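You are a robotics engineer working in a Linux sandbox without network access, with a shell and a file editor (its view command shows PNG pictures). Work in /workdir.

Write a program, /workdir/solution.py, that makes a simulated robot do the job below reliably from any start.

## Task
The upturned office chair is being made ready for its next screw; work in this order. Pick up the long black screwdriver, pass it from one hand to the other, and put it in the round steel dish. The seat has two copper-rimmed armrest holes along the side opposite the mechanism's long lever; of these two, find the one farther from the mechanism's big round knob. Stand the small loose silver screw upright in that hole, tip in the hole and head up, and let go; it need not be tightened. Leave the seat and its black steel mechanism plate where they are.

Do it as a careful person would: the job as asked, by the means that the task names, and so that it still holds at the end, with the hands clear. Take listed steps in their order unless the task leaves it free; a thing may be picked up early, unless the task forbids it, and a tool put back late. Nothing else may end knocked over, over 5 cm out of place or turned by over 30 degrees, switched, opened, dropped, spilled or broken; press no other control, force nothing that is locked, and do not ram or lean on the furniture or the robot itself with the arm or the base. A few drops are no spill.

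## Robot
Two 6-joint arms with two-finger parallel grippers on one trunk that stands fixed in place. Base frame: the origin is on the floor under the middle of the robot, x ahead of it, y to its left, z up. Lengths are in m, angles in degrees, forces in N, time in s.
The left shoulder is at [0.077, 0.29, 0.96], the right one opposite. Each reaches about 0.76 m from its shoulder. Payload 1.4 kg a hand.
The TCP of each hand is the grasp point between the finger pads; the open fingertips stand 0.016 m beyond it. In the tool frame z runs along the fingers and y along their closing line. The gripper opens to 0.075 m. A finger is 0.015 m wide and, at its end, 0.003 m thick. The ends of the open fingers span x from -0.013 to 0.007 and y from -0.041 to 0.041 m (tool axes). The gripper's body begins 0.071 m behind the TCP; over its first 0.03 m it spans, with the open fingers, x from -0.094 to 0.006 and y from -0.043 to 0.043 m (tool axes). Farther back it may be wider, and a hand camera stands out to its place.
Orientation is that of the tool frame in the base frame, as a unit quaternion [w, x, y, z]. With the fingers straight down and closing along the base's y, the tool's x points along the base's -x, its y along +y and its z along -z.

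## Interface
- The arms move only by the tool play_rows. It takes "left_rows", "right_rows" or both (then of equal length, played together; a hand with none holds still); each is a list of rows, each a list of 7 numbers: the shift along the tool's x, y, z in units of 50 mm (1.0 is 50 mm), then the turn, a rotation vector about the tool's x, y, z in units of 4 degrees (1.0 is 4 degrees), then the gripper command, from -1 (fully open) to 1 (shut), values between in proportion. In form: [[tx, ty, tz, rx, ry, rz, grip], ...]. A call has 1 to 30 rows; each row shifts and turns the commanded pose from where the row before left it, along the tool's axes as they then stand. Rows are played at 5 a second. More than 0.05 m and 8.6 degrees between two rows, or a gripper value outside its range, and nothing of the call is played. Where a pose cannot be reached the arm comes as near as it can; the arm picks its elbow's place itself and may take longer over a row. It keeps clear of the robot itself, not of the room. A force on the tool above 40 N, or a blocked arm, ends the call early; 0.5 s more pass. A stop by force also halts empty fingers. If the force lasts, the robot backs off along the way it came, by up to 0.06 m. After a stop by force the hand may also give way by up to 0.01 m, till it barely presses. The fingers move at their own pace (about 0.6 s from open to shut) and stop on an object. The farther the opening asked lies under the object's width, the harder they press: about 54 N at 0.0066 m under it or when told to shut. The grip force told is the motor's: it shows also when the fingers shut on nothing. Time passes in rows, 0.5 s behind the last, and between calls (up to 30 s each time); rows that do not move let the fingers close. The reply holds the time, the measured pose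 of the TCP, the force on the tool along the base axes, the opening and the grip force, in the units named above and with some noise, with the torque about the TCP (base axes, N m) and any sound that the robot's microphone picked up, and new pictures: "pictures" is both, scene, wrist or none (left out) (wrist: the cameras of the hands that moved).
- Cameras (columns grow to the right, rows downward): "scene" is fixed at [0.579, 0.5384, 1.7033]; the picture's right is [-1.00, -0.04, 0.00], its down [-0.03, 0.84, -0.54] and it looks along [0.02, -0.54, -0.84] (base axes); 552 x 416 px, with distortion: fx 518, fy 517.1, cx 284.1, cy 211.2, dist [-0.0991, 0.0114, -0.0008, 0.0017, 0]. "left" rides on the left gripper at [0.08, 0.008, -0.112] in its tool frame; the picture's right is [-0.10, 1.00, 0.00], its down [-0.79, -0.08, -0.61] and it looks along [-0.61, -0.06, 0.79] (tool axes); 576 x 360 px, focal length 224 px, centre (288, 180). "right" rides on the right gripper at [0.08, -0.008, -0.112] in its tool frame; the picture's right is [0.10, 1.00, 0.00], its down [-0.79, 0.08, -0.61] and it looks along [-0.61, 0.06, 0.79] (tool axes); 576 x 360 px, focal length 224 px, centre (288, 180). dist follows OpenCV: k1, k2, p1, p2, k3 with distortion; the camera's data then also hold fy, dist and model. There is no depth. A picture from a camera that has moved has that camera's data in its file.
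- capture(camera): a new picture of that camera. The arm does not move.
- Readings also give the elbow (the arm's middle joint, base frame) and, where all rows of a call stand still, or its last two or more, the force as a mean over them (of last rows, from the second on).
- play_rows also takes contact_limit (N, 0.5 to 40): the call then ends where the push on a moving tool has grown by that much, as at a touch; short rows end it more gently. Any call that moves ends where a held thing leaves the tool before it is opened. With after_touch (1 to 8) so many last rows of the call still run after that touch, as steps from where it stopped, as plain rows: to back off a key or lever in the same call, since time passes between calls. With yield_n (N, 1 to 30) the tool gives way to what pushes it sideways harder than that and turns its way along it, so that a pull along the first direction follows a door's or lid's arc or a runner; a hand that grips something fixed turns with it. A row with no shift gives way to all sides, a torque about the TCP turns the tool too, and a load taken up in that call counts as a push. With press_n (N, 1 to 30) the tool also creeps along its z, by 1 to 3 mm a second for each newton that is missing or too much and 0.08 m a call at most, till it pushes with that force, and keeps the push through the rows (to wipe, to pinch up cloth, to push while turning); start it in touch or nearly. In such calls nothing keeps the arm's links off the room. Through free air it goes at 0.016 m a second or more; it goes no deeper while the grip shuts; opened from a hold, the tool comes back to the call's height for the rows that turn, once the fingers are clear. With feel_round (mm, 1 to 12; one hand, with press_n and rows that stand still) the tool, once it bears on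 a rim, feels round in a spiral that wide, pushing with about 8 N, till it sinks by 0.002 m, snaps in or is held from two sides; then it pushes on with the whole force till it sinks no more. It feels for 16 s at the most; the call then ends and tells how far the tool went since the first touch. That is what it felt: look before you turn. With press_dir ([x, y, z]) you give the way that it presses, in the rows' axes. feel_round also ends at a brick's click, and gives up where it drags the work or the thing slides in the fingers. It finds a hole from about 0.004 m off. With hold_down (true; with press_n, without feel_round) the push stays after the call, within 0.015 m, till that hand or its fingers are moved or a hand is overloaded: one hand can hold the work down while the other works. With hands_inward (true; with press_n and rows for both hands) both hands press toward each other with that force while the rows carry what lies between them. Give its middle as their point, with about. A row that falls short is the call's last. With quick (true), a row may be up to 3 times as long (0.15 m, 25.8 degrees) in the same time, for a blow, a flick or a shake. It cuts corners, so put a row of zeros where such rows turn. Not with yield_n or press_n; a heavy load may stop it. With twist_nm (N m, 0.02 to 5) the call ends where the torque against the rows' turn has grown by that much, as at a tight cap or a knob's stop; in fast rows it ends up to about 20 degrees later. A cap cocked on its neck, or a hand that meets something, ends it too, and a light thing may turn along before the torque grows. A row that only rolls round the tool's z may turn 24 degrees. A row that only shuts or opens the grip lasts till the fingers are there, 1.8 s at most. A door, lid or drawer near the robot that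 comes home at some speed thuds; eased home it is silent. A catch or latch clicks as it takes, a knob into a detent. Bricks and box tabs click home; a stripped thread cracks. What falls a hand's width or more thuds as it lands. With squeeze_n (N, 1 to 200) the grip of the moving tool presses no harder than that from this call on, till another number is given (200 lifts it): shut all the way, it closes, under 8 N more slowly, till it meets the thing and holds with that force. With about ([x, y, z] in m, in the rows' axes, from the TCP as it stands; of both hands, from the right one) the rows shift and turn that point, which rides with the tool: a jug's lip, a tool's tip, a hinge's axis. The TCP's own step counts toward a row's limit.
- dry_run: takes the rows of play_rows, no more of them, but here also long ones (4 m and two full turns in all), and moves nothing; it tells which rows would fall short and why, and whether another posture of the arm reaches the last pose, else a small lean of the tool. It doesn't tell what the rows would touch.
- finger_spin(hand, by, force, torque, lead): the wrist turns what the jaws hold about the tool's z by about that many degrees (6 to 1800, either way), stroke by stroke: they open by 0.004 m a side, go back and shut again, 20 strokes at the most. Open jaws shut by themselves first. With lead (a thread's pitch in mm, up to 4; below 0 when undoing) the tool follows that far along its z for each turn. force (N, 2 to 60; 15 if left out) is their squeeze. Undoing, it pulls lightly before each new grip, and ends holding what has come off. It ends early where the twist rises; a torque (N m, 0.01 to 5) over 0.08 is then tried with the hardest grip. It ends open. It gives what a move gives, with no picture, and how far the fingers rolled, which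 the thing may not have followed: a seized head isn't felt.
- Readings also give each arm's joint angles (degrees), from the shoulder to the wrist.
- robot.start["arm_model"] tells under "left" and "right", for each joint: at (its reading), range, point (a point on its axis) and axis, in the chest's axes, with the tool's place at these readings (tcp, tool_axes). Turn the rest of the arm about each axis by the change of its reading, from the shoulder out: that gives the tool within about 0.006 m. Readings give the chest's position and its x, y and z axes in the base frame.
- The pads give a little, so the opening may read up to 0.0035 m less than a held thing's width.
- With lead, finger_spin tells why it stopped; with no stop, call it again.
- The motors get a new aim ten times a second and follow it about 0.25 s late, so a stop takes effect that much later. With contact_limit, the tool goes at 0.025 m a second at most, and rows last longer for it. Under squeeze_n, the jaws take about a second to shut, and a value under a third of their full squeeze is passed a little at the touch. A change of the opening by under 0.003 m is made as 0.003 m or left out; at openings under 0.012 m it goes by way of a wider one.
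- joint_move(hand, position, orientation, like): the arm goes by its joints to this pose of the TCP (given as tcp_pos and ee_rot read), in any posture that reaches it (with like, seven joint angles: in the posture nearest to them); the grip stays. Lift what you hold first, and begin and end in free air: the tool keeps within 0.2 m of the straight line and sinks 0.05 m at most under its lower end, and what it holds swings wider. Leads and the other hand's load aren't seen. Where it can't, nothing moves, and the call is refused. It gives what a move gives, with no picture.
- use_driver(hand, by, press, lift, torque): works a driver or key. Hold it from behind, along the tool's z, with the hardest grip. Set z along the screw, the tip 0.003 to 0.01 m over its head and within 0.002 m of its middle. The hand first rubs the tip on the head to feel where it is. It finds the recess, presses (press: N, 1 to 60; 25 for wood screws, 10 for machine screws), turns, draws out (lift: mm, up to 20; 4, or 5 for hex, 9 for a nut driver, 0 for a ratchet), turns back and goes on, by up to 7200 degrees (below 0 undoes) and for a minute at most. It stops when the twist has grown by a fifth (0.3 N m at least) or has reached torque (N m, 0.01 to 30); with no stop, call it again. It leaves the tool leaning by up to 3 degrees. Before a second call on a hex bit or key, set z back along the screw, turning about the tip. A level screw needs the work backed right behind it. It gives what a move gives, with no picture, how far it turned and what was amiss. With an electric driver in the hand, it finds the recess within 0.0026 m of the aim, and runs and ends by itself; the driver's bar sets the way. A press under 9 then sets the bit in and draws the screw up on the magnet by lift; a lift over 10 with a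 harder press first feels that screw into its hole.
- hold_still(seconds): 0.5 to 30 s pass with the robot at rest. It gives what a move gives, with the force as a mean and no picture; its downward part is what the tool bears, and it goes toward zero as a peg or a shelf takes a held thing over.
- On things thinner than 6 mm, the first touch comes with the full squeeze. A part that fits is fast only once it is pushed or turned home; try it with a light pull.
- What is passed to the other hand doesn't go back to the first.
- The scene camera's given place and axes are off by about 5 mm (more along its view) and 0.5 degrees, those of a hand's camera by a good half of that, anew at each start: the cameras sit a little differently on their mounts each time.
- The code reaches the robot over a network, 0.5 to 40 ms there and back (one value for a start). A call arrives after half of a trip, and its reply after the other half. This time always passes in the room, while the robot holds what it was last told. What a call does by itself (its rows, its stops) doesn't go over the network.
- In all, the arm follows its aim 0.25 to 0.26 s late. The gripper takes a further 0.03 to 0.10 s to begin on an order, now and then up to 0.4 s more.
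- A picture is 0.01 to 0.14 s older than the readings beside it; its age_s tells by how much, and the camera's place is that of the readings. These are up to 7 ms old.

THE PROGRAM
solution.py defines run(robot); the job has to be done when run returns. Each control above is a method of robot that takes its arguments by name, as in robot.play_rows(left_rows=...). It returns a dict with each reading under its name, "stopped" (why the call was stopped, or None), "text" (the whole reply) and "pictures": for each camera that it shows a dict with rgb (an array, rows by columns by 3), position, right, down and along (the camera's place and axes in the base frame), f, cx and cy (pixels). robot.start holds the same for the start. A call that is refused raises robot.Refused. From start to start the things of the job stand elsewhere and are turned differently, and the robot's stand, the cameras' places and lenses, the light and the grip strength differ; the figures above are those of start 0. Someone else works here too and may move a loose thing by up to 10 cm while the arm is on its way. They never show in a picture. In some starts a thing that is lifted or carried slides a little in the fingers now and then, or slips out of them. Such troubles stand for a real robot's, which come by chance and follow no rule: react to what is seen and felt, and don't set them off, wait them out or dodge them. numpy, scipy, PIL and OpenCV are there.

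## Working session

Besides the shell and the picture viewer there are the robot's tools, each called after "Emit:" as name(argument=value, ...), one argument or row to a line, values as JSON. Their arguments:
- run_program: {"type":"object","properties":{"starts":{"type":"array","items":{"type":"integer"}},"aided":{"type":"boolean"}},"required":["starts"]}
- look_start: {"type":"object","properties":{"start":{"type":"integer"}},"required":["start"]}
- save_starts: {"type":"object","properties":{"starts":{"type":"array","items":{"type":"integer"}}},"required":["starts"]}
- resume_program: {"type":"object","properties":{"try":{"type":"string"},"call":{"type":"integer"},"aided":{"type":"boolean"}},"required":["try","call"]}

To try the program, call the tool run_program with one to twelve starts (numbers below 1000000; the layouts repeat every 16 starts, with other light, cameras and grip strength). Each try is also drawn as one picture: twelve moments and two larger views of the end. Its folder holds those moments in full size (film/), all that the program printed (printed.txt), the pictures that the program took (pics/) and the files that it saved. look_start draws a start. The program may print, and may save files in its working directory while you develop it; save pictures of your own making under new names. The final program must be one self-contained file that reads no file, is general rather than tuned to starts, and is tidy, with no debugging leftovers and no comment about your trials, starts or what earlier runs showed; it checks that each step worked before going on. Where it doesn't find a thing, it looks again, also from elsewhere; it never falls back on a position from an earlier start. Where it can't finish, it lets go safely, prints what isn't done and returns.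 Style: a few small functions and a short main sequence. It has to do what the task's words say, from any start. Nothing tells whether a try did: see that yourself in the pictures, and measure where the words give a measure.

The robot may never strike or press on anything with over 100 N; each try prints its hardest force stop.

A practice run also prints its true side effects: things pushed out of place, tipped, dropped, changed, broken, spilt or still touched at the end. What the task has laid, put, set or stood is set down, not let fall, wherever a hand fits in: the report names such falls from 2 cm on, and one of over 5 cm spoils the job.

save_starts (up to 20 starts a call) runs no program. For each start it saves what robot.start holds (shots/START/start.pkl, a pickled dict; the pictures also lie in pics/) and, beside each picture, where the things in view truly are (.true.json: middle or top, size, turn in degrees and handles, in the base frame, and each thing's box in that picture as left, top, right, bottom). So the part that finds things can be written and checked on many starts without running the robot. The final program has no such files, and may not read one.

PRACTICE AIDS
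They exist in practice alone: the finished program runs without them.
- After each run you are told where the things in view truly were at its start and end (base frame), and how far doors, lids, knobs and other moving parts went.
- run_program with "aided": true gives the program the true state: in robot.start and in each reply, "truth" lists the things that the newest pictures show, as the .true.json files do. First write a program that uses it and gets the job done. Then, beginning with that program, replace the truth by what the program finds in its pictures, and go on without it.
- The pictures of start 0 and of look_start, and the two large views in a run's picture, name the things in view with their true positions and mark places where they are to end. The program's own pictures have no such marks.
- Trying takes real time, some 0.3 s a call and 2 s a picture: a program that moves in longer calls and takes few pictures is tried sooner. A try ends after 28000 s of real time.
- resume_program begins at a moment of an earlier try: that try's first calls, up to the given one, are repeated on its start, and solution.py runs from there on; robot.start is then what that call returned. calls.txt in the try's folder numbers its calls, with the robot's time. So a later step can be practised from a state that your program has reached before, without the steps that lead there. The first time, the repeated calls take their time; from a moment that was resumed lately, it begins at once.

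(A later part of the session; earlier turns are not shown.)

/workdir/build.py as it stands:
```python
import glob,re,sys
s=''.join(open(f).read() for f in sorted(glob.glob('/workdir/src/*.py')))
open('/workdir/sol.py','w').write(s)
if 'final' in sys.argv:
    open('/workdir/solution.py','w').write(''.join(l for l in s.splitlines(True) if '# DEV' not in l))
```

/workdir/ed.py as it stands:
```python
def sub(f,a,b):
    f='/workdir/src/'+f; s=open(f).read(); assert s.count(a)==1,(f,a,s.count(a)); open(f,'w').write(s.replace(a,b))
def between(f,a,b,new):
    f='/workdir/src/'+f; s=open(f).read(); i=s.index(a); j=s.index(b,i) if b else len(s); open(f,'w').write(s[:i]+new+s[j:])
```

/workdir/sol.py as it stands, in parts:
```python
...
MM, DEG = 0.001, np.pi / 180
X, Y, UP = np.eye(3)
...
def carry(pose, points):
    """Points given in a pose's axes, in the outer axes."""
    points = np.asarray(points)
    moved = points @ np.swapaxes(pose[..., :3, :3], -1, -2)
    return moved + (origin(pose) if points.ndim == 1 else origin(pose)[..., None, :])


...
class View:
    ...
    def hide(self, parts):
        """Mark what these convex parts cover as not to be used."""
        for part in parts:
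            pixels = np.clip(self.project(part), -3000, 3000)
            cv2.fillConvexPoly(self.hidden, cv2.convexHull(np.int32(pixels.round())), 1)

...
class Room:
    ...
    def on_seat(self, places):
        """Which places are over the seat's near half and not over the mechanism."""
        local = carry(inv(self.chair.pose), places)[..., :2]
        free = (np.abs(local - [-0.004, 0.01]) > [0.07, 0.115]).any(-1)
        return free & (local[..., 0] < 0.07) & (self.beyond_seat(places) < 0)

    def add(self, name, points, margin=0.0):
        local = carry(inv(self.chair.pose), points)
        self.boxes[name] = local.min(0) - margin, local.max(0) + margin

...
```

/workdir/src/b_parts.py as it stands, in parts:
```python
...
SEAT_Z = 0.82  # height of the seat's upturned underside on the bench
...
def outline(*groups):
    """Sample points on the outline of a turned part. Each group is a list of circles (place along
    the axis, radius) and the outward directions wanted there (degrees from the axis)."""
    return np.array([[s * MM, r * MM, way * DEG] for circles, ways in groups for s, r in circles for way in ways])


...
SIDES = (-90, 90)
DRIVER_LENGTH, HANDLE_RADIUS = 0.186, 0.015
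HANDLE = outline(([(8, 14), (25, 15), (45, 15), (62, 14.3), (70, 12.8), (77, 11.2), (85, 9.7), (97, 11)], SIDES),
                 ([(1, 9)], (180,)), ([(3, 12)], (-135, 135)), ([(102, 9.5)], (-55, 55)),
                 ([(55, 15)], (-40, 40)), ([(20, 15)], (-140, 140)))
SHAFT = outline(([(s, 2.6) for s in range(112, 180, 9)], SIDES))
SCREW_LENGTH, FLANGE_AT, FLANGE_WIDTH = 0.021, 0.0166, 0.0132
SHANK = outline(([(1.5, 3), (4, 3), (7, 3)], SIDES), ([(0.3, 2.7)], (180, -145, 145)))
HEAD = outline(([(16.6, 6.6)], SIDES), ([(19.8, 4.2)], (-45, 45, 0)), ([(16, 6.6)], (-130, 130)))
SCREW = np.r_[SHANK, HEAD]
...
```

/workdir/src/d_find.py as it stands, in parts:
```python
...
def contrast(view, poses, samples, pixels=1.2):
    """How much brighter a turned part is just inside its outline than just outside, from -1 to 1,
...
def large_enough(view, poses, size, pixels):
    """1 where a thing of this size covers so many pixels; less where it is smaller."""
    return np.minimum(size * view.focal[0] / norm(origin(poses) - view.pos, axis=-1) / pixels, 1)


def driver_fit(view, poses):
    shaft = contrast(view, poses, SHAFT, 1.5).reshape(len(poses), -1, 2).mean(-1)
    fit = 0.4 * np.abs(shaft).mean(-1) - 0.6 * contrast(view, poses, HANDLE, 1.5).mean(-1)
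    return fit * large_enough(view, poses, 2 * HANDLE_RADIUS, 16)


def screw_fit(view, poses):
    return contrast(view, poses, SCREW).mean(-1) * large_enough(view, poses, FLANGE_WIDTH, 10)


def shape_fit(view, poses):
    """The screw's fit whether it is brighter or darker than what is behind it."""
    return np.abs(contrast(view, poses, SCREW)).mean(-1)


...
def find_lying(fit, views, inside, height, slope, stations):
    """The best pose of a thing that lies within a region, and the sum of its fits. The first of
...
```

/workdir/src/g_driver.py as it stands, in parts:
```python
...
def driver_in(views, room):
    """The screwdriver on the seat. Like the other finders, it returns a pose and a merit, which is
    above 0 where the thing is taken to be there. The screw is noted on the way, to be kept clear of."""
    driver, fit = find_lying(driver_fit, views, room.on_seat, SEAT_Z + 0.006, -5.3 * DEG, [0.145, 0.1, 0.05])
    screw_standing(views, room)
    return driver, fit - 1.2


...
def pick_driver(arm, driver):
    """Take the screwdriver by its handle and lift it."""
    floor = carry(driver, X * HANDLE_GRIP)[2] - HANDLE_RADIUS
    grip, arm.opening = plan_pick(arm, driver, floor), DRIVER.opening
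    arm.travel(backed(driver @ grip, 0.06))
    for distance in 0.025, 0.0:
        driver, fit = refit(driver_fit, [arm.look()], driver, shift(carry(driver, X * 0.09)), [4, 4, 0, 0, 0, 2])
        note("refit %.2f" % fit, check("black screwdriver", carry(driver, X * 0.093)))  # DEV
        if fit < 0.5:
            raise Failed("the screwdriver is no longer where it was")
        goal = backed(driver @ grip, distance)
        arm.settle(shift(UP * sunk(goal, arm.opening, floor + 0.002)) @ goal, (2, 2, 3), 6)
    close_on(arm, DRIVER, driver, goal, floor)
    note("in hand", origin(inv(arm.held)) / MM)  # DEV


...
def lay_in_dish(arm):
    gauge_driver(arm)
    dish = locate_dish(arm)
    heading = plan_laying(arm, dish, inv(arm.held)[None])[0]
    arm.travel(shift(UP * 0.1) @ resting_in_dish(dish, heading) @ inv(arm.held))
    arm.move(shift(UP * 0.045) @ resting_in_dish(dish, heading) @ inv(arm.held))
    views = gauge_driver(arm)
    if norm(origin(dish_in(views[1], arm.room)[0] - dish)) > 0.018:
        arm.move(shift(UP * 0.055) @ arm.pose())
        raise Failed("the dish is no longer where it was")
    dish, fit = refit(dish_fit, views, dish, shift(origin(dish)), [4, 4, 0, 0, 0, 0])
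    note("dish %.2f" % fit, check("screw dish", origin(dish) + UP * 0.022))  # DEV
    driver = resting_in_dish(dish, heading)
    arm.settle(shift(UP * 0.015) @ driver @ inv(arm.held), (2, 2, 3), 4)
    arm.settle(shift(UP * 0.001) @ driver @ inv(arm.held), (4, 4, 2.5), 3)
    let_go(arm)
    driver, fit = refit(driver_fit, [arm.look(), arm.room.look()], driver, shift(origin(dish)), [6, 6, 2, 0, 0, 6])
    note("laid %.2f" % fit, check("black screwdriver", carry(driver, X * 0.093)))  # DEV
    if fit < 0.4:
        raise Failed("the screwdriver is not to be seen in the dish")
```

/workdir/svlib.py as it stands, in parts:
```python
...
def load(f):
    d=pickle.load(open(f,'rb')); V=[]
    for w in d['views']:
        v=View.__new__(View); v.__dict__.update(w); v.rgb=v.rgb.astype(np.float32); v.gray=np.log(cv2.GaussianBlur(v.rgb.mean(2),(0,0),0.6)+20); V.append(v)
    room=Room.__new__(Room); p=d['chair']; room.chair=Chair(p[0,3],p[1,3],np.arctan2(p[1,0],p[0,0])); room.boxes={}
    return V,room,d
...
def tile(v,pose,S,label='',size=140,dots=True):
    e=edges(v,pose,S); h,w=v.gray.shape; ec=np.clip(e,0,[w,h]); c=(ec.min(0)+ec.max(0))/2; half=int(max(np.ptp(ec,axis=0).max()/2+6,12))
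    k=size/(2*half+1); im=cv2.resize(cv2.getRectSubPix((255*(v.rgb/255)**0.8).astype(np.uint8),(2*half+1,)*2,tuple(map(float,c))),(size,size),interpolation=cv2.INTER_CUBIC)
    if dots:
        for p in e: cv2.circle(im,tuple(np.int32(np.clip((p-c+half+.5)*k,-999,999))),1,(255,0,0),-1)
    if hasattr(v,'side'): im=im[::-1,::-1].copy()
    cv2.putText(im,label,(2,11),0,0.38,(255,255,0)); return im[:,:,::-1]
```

```bash
cd /workdir; python3 - <<'E'
from ed import *
sub('b_parts.py',"SHAFT = outline(([(s, 2.6) for s in range(112, 180, 9)], SIDES))\n","SHAFT = outline(([(s, 2.6) for s in range(112, 180, 9)], SIDES))\nSHAFT_ENDS = outline(([(105, 0.01)], (180,)), ([(183, 0.01)], (0,)))\n")
between('d_find.py',"def driver_fit(","def screw_fit(",'''def driver_fit(view, poses):
    """A thin line with two ends, and a handle that is darker than most of what is behind it."""
    shaft = np.abs(contrast(view, poses, SHAFT, 1.5).reshape(len(poses), -1, 2).mean(-1)).mean(-1)
    ends, handle = np.abs(contrast(view, poses, SHAFT_ENDS, 2.5)).mean(-1), contrast(view, poses, HANDLE, 1.5)
    fit = 0.45 * shaft + 0.15 * ends + 0.4 * np.maximum(-handle, 0.6 * handle).mean(-1)
    return fit * large_enough(view, poses, 2 * HANDLE_RADIUS, 16)


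''')
sub('g_driver.py',"fit - 1.2","fit - 1.7")
sub('g_driver.py',"if fit < 0.5:","if fit < 0.52:")
sub('g_driver.py',"if fit < 0.4:","if fit < 0.6:")
E
python3 build.py
cat > t28.py <<'E'
import sys,copy; from svlib import *
def odd(v,wc):
    u=cv2.GaussianBlur(v.rgb,(0,0),0.6); m=cv2.medianBlur(np.uint8(u.round()),35).astype(np.float32)
    d=np.log((u+20)/(m+20)); w=copy.copy(v)
    w.gray=0.4*np.tanh((np.abs(d.mean(2))+wc*np.maximum(d[...,0]-d[...,2],0))/0.25); return w
def mk(wc,px,ws):
    def fit(view,poses):
        if not hasattr(view,'o'): view.o=odd(view,wc)
        return ((1-ws)*contrast(view.o,poses,SCREW,px).mean(-1)+(ws*shape_fit(view,poses) if ws else 0))*large_enough(view,poses,FLANGE_WIDTH,10)
    return fit
VAR={'old':screw_fit,'abs':mk(0,1.2,1),'A':mk(0,1.8,0),'B':mk(1.5,1.8,0),'C':mk(1.5,2.5,0),'D':mk(1.5,1.8,0.4),'E':mk(3,1.8,0)}
files=[];seen=set()
for f in sorted(glob.glob('runs/03[0-2]*/sv_*.pkl')+glob.glob('runs/028_start107/sv*')+glob.glob('sv/027_start5*')):
    d=pickle.load(open(f,'rb'))
    if d['screw'] and d['screw'][1]==77 and d['screw'][0][2]>0.82:
        k=tuple((d['screw'][0]*200).round())
        if k not in seen: files.append(f); seen.add(k)
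if __name__=='__main__':
  for k in sys.argv[1:]:
    print(k,end=': '); ims=[]
    for f in files:
        V,room,d=load(f); c=d['screw'][0]
        for v in V: v.hide(room.chair.marks[:4]+[np.r_[h,h-UP*.008] for h in room.chair.marks[4:8]])
        p,fit=find_lying(VAR[k],V,lambda P:room.on_seat(P)&(norm(P-c,axis=-1)<.025),SEAT_Z+0.0064,13*DEG,[FLANGE_AT,0])
        _,f2=find_lying(VAR[k],V,lambda P:room.on_seat(P)&(norm(P-c,axis=-1)>.025),SEAT_Z+0.0064,13*DEG,[FLANGE_AT,0])
        print('%.1f/%.1f(%.0f)'%(fit,f2,norm(carry(p,X*.0103)-c)*1000),end=' ',flush=True)
        ims.append(np.vstack([tile(v,p,SCREW,size=105) for v in V]))
    cv2.imwrite('viz/%s.png'%k,np.hstack(ims)); print()
E
(python3 t28.py abs A B > p1.txt 2>&1 &) ; python3 t28.py C D E; sleep 10; cat p1.txt
```

```text
C: 2.0/1.4(1) 2.1/1.4(2) 1.9/1.4(1) 2.0/1.4(1) 1.9/1.4(1) 1.9/1.4(3) 1.9/1.3(3) 1.9/1.3(3) 2.0/1.3(2) 2.0/1.4(1) 1.8/1.3(1) 1.7/1.4(9) 1.9/1.4(0) 1.7/1.3(2) 
D: 1.9/1.5(2) 2.1/1.5(2) 1.8/1.4(1) 2.0/1.5(2) 1.8/1.5(2) 1.9/1.4(1) 1.9/1.4(1) 1.9/1.4(2) 2.0/1.5(1) 1.9/1.5(1) 1.8/1.4(1) 1.6/1.5(1) 1.8/1.4(1) 1.9/1.5(0) 
E: 1.9/1.2(1) 2.0/1.3(0) 1.9/1.3(1) 2.0/1.3(1) 1.9/1.4(1) 1.9/1.3(1) 2.0/1.1(0) 1.8/1.2(2) 2.0/1.2(1) 1.9/1.2(1) 1.8/1.2(1) 1.6/1.2(1) 1.8/1.2(1) 1.7/1.2(1) 
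abs: 1.9/2.0(4) 2.4/2.1(2) 1.9/2.0(2) 2.1/2.0(2) 2.0/2.0(1) 2.1/2.1(1) 1.9/1.9(1) 2.2/1.8(2) 2.2/1.9(2) 2.1/1.9(1) 2.1/1.9(2) 2.0/1.9(2) 2.0/1.9(1) 2.3/1.9(1) 
A: 1.9/1.3(1) 1.8/1.3(2) 1.4/1.2(2) 1.6/1.3(2) 1.6/1.4(2) 1.6/1.3(2) 1.6/1.2(2) 1.6/1.3(2) 1.7/1.3(2) 1.6/1.3(1) 1.5/1.2(6) 1.5/1.3(8) 1.6/1.2(7) 1.5/1.3(1) 
B: 1.9/1.3(1) 2.0/1.3(1) 1.7/1.3(1) 1.9/1.3(1) 1.8/1.4(2) 1.8/1.2(2) 1.9/1.2(1) 1.8/1.2(2) 1.9/1.3(1) 1.8/1.3(1) 1.7/1.2(1) 1.5/1.3(2) 1.8/1.2(1) 1.6/1.2(1) 
```

```bash
cd /workdir && ls && wc -l src/*.py && cat src/a_base.py src/b_parts.py src/c_view.py
```

```text
__pycache__
ba.py
ba0.pkl
ba1.pkl
ba2.pkl
ba2.py
ba3.py
ba4.py
bl.py
build.py
clr.py
crop.py
datadriver.py
dev.py
devdriver.py
dz.py
ed.py
exp_pecks.py
fits.py
head.py
jt.py
kin.py
lg.py
lm.py
lyingdriver.py
mont.py
old29
p1.txt
pics
pk.py
plans.py
qz.py
rad.py
replay.py
runs
shots
sol.py
solution.py
src
src_bak_024
src_bak_029
start0
stiff.py
sv
svlib.py
t1.py
t10.py
t11.py
t12.py
t13.py
t14.py
t15.py
t16.py
t17.py
t18.py
t19.py
t2.py
t20.py
t21.py
t22.py
t23.py
t24.py
t25.py
t26.py
t27.py
t28.py
t3.py
t4.py
t5.py
t6.py
t7.py
t8.py
t9.py
t_chair.py
t_fing.py
t_reg.py
taps.py
tr.py
trouble.py
tt.py
util.py
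views.py
viz
   94 src/a_base.py
   76 src/b_parts.py
  168 src/c_view.py
  155 src/d_find.py
  332 src/e_arm.py
  122 src/f_look.py
  154 src/g_driver.py
  172 src/h_screw.py
   94 src/i_main.py
 1367 total
"""Upturned office chair: screwdriver into the dish by way of both hands, screw into its armrest hole.

The arms' readings are some degrees off, so every hand picture is matched against the marks on
the seat (copper rims, staples, plate screws) and the arm's calibration is updated from it.
Lengths are in metres and angles in radians; drawings of parts are given in millimetres.
"""
from collections import namedtuple

import cv2
import numpy as np
from numpy.linalg import inv, norm
from scipy import ndimage
from scipy.spatial.transform import Rotation

MM, DEG = 0.001, np.pi / 180
X, Y, UP = np.eye(3)


class Failed(Exception):
    """A step could not be done."""


# ---------------------------------------------------------------- geometry

def rot(vector):
    """Rotation matrices of rotation vectors."""
    matrices = Rotation.from_rotvec(np.reshape(vector, (-1, 3))).as_matrix()
    return matrices.reshape(np.shape(vector) + (3,))


def rotvec(matrix):
    vectors = Rotation.from_matrix(np.reshape(matrix[..., :3, :3], (-1, 3, 3))).as_rotvec()
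    return vectors.reshape(matrix.shape[:-2] + (3,))


def frame(axes, origin):
    """4 x 4 poses. Like most helpers here, it takes stacks as well."""
    pose = np.zeros(np.broadcast_shapes(np.shape(axes)[:-2], np.shape(origin)[:-1]) + (4, 4))
    pose[..., :3, :3], pose[..., :3, 3], pose[..., 3, 3] = axes, origin, 1
    return pose


def shift(vector):
    return frame(np.eye(3), vector)


def turn(vector):
    return frame(rot(vector), np.zeros(3))


def origin(pose):
    return pose[..., :3, 3]


def carry(pose, points):
    """Points given in a pose's axes, in the outer axes."""
    points = np.asarray(points)
    moved = points @ np.swapaxes(pose[..., :3, :3], -1, -2)
    return moved + (origin(pose) if points.ndim == 1 else origin(pose)[..., None, :])


def unit(v):
    return v / norm(v, axis=-1, keepdims=True)


def along(axis, amounts):
    return np.multiply.outer(amounts, axis)


def level(angle):
    """Level unit vectors at these headings."""
    return along(X, np.cos(angle)) + along(Y, np.sin(angle))


def heading_of(v):
    return np.arctan2(v[..., 1], v[..., 0])


def hand_pose(place, heading, tilt):
    """Fingers leaning from straight down toward the heading, closing line level, camera below."""
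    return shift(place) @ turn(along(UP, heading)) @ turn(along(Y, np.pi - tilt))


def ring(radius, z=0.0, n=16):
    return radius * level(np.arange(n) * 2 * np.pi / n) + UP * z


def grid(*axes):
    return np.stack(np.meshgrid(*axes, indexing="ij"), -1).reshape(-1, len(axes))


def span(half, step):
    return np.arange(-round(half / step), round(half / step) + 1) * step


# ---------------------------------------------------------------- the parts

SEAT_Z = 0.82  # height of the seat's upturned underside on the bench

# The chair's own frame: origin in the middle of the seat's underside, x toward the lever.
HOLES = MM * np.array([[-193.3, 98, 0], [-193.9, -29.4, -0.6], [186.5, 96, 0], [187, -32.4, -1]])
RIMS = [  # outline of the copper round each hole
    [[13.6, 2.5], [8.4, 5.7], [-3, 9.3], [-7.4, 3.8], [-8.5, 0], [-8.1, -4.5], [-5.1, -6.8],
     [1.1, -8.3], [7.4, -4.7], [12.4, -0.5]],
    [[10.6, 0.6], [6.8, 5], [2.8, 8.4], [-0.4, 9.7], [-7.2, 5.2], [-8.4, -5.6], [-2.2, -7.9],
     [7.5, -5.7], [10.3, -1.6]],
    ring(11, n=8)[:, :2], ring(8, n=8)[:, :2]]
PLATE_SCREWS = MM * np.array([[-82, 115.8, 11.3], [-82.3, -94.2, 11.3], [68, 115.8, 5.5], [67.7, -94.5, 6]])
STAPLES = MM * np.array([  # both ends
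    [-204.4, 95.4, -206, 85], [-220.9, 54.2, -212.5, 47.8], [-219.4, -39.5, -212.6, -47.1],
    [-218.5, -117.2, -212.5, -126], [-222.5, 146.2, -213.7, 140.6], [-206.6, 205.2, -210.6, 195.6],
    [-136.1, 238.8, -146.9, 237.2], [-102.5, 249.2, -107.3, 240], [-28, 251.1, -37.8, 246.3],
    [6.9, 251, -4.1, 249.8], [45.4, 246.4, 35.4, 246]])
LEVER = MM * np.array([250, -10, 32])
KNOB = MM * np.array([-10, -68, 95])


def chair_marks():
    """Outlines of the small bright things that are fixed to the seat."""
    marks = [hole + MM * np.c_[rim, np.zeros(len(rim))] for hole, rim in zip(HOLES, RIMS)]
    marks += [head + MM * np.r_[ring(6.3, -2), ring(4, 2.5)] for head in PLATE_SCREWS]
    for x0, y0, x1, y1 in STAPLES:
        ends = np.array([[x0, y0, 0], [x1, y1, 0]])
        marks.append(np.concatenate([ends + p for p in MM * np.r_[ring(0.6, 0, 4), [UP * 0.6]]]))
    return marks


class Chair:
    def __init__(self, x, y, yaw):
        self.pose = frame(rot(UP * yaw), [x, y, SEAT_Z])
        self.marks = [carry(self.pose, mark) for mark in chair_marks()]

    def target_hole(self):
        """Of the holes opposite the lever, the one farther from the knob."""
        opposite = [hole for hole in HOLES if hole @ LEVER < 0]
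        return carry(self.pose, max(opposite, key=lambda hole: norm(hole - KNOB)))


def outline(*groups):
    """Sample points on the outline of a turned part. Each group is a list of circles (place along
    the axis, radius) and the outward directions wanted there (degrees from the axis)."""
    return np.array([[s * MM, r * MM, way * DEG] for circles, ways in groups for s, r in circles for way in ways])


BENCH_Z = 0.75
SIDES = (-90, 90)
DRIVER_LENGTH, HANDLE_RADIUS = 0.186, 0.015
HANDLE = outline(([(8, 14), (25, 15), (45, 15), (62, 14.3), (70, 12.8), (77, 11.2), (85, 9.7), (97, 11)], SIDES),
                 ([(1, 9)], (180,)), ([(3, 12)], (-135, 135)), ([(102, 9.5)], (-55, 55)),
                 ([(55, 15)], (-40, 40)), ([(20, 15)], (-140, 140)))
SHAFT = outline(([(s, 2.6) for s in range(112, 180, 9)], SIDES))
SHAFT_ENDS = outline(([(105, 0.01)], (180,)), ([(183, 0.01)], (0,)))
SCREW_LENGTH, FLANGE_AT, FLANGE_WIDTH = 0.021, 0.0166, 0.0132
SHANK = outline(([(1.5, 3), (4, 3), (7, 3)], SIDES), ([(0.3, 2.7)], (180, -145, 145)))
HEAD = outline(([(16.6, 6.6)], SIDES), ([(19.8, 4.2)], (-45, 45, 0)), ([(16, 6.6)], (-130, 130)))
SCREW = np.r_[SHANK, HEAD]
DISH_RADIUS, DISH_HEIGHT = 0.075, 0.043
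DISH_RIM = outline(([(43, 74.5)], range(0, 360, 10)))
DISH_FLOOR = outline(([(2, 25), (2, 45)], range(0, 360, 20)))

# A thing to be carried: balls that cover it (place along its axis, radius), the width of its grip,
# and the opening to reach round it with.
Part = namedtuple("Part", "name balls width opening")
DRIVER = Part("screwdriver", MM * np.array([[15, 15], [45, 15], [75, 13], [100, 10], [130, 4], [158, 4], [183, 4]]),
              0.032, 0.048)
LOOSE_SCREW = Part("screw", np.zeros((0, 2)), 0.0115, 0.032)

FINGER = MM * np.array([[2, 0, 15], [-3, 0, 15], [-12, 0, 8], [-22, 0, -20], [10, 0, -20], [6, 0, 8],
                        [3, 1.3, 16.5], [3, 3, 15], [8, 6.5, -20]])  # its end, the pad at y = 0


# ---------------------------------------------------------------- pictures

def camera_pose(picture):
    axes = np.array([picture[key] for key in ("right", "down", "along")]).T
    return frame(rot(rotvec(axes)), picture["position"])


class View:
    """A picture with its camera. The pose can be corrected by a twist about a pivot."""

    def __init__(self, picture, pivot, camera=None):
        self.rgb = picture["rgb"].astype(np.float32)
        self.gray = np.log(cv2.GaussianBlur(self.rgb.mean(2), (0, 0), 0.6) + 20)
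        self.focal = np.array([picture["f"], picture.get("fy", picture["f"])])
        self.centre = np.array([picture["cx"], picture["cy"]]) - 0.5
        self.dist = picture.get("dist")
        self.camera, self.pivot = camera_pose(picture) if camera is None else camera, pivot
        self.hidden = np.zeros(self.gray.shape, np.uint8)
        self.correct(np.zeros(6))

    def correct(self, twist):
        pose = frame(rot(twist[:3]), self.pivot + twist[3:]) @ shift(-self.pivot) @ self.camera
        self.twist, self.axes, self.pos = twist, pose[:3, :3], origin(pose)

    def project(self, points):
        local = (points - self.pos) @ self.axes
        xy = local[..., :2] / np.maximum(local[..., 2:], 1e-3)
        if self.dist is not None:
            k1, k2, p1, p2, k3 = self.dist
            x, y = xy[..., 0], xy[..., 1]
            r2 = np.minimum(x * x + y * y, 1.5)
            k = 1 + r2 * (k1 + r2 * (k2 + r2 * k3))
            xy = np.stack([x * k + 2 * p1 * x * y + p2 * (r2 + 2 * x * x),
                           y * k + 2 * p2 * x * y + p1 * (r2 + 2 * y * y)], -1)
        return xy * self.focal + self.centre

    def at_height(self, pixels, z):
        """Where the rays through these pixels come down to a height (far off, if they rise)."""
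        rays = np.c_[(pixels - self.centre) / self.focal, np.ones(len(pixels))]
        for _ in range(0 if self.dist is None else 6):
            rays[:, :2] += (pixels - self.project(self.pos + rays @ self.axes.T)) / self.focal
        rays = rays @ self.axes.T
        return self.pos + rays * (z - self.pos[2]) / np.minimum(rays[:, 2:], -1e-3)

    def sample(self, image, points, outside=np.nan):
        """The image's values at these points of the room."""
        uv = self.project(points)
        where = [uv[..., 1], uv[..., 0]]
        values = ndimage.map_coordinates(image, where, order=1, cval=outside)
        return np.where(ndimage.map_coordinates(self.hidden, where, order=0), outside, values)

    def hide(self, parts):
        """Mark what these convex parts cover as not to be used."""
        for part in parts:
            pixels = np.clip(self.project(part), -3000, 3000)
            cv2.fillConvexPoly(self.hidden, cv2.convexHull(np.int32(pixels.round())), 1)

    def sees(self, points):
        return np.isfinite(self.sample(self.gray, points))

    def pixel_jacobian(self, points):
        """How the points' pixels change with the twist."""
        twist, before, columns = self.twist, self.project(points), []
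        for step in np.eye(6) * 1e-5:
            self.correct(twist + step)
            columns.append((self.project(points) - before) / 1e-5)
        self.correct(twist)
        return np.stack(columns, -1)


def silhouette(outlines, corner, size, blur=0.8):
    """Soft mask of the convex hulls of some pixel outlines, in a window."""
    fine = np.zeros((size[1] * 4, size[0] * 4), np.uint8)
    for outline in outlines:
        hull = cv2.convexHull(np.int32(((outline - corner + 0.5) * 8 - 0.5).round()))
        finer = np.zeros((size[1] * 8, size[0] * 8), np.uint8)
        cv2.fillConvexPoly(finer, hull, 255)
        fine = np.maximum(fine, cv2.resize(finer, fine.shape[::-1], interpolation=cv2.INTER_AREA))
    mask = cv2.resize(fine.astype(np.float32) / 255, tuple(size), interpolation=cv2.INTER_AREA)
    return cv2.GaussianBlur(mask, (0, 0), blur)


def match(view, parts, reach, least=0.55, tone=1, crop=None):
    """Where a bright (tone 1) or dark (-1) shape of convex parts, cropped to some points, shows
    within `reach` pixels of where it is expected: (correlation, shift in pixels), best first."""
    image = tone * view.gray
    outlines = [view.project(part) for part in parts]
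    pixels = np.concatenate(outlines) if crop is None else view.project(crop)
    corner = np.floor(pixels.min(0)).astype(int) - 4
    size = np.ceil(pixels.max(0)).astype(int) + 5 - corner
    low = np.maximum(corner - int(reach) - 1, 0)
    high = np.minimum(corner + size + int(reach) + 1, image.shape[::-1])
    if size.max() > 150 or (high - low < size + 2).any():
        return []
    shape = silhouette(outlines, corner, size)
    band = cv2.dilate(np.uint8(shape > 0.3 * shape.max()), np.ones((3, 3)), iterations=3)
    window = np.s_[low[1]:high[1], low[0]:high[0]]
    patch, weight = image[window] - image[window].mean(), band.astype(np.float32)
    shape = (shape - shape[band > 0].mean()) * weight
    total, squares, product, hidden = (
        cv2.matchTemplate(a, b, cv2.TM_CCORR) for a, b in
        [(patch, weight), (patch ** 2, weight), (patch, shape), (np.float32(view.hidden[window]), weight)])
    spread = np.maximum(squares - total ** 2 / band.sum(), 0) + band.sum() * 0.03 ** 2
    score = np.where(hidden > 0.1 * band.sum(), 0, product / np.sqrt(spread * (shape ** 2).sum()))
    peaks = (score == ndimage.maximum_filter(score, 5)) & (score > least)
    found = []
    for y, x in np.argwhere(peaks[1:-1, 1:-1]) + 1:
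        fraction = [vertex(*score[y, x - 1:x + 2]), vertex(*score[y - 1:y + 2, x])]
        found.append((score[y, x], low + [x, y] + fraction - corner))
    return sorted(found, key=lambda peak: -peak[0])[:5]


def vertex(before, peak, after):
    """Offset of the top of the parabola through three samples."""
    return 0.5 * (before - after) / min(before - 2 * peak + after, -1e-9)


def register(view, chair, covariance):
    """Correct the view's pose, uncertain by this covariance, by the chair's marks.
    Returns the twist's new covariance and the number of marks that agree."""
    middles = np.array([mark.mean(0) for mark in chair.marks])
    expected, slopes = view.project(middles), view.pixel_jacobian(middles)
    candidates = []
    for i, mark in enumerate(chair.marks):
        sight = unit(middles[i] - view.pos)
        reach = min(3.5 * np.sqrt(np.trace(slopes[i] @ covariance @ slopes[i].T)) + 3, 70)
        flat = np.ptp(mark[:, 2]) < MM
        if sight @ view.axes[:, 2] > 0.5 and sight[2] < -0.06 * flat:
            candidates += [(i, score, shift, 0.5 if flat else 0.9) for score, shift in match(view, [mark], reach)]
    trials = [agreeing(seed, candidates, slopes, covariance) for seed in candidates]
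    merit, chosen = max(trials, key=lambda trial: trial[0], default=(0, []))
    if len(chosen) < 2 or merit < 6:
        return covariance, 0
    index = [c[0] for c in chosen]
    seen = expected[index] + [c[2] for c in chosen]
    weights = np.repeat([1 / c[3] for c in chosen], 2)
    prior, prior_information = view.twist, inv(covariance)
    for _ in range(4):
        error = (seen - view.project(middles[index])).ravel() * weights
        slope = view.pixel_jacobian(middles[index]).reshape(-1, 6) * weights[:, None]
        information = prior_information + slope.T @ slope
        pull = slope.T @ error + prior_information @ (prior - view.twist)
        view.correct(view.twist + np.linalg.solve(information, pull))
    view.chosen = (index, seen, merit)  # DEV
    return inv(information), len(chosen)


def agreeing(seed, candidates, slopes, covariance):
    """Grow a set of mark sightings that one pose explains, from a seed: (log likelihood, set)."""
    twist, merit, chosen, rest = np.zeros(6), 0.0, [], [seed]
    while rest:
        slope = slopes[[c[0] for c in rest]]
        noise = np.array([(c[3] ** 2 + (0.04 * norm(c[2])) ** 2) for c in rest])
        spread = slope @ covariance @ slope.transpose(0, 2, 1) + noise[:, None, None] * np.eye(2)
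        miss = np.array([c[2] for c in rest]) - slope @ twist
        distance = np.einsum("ni,nij,nj->n", miss, inv(spread), miss)
        gain = 12 * np.array([c[1] for c in rest]) - 3 - 0.5 * (distance + np.log(np.linalg.det(spread)))
        k = int(np.argmax(np.where(distance < 14, gain, -np.inf)))
        if distance[k] >= 14 or (chosen and gain[k] < -1):
            break
        kalman = covariance @ slope[k].T @ inv(spread[k])
        twist, covariance = twist + kalman @ miss[k], covariance - kalman @ slope[k] @ covariance
        merit += gain[k]
        chosen.append(rest[k])
        rest = [c for c in candidates if all(c[0] != other[0] for other in chosen)]
    return merit, chosen
```

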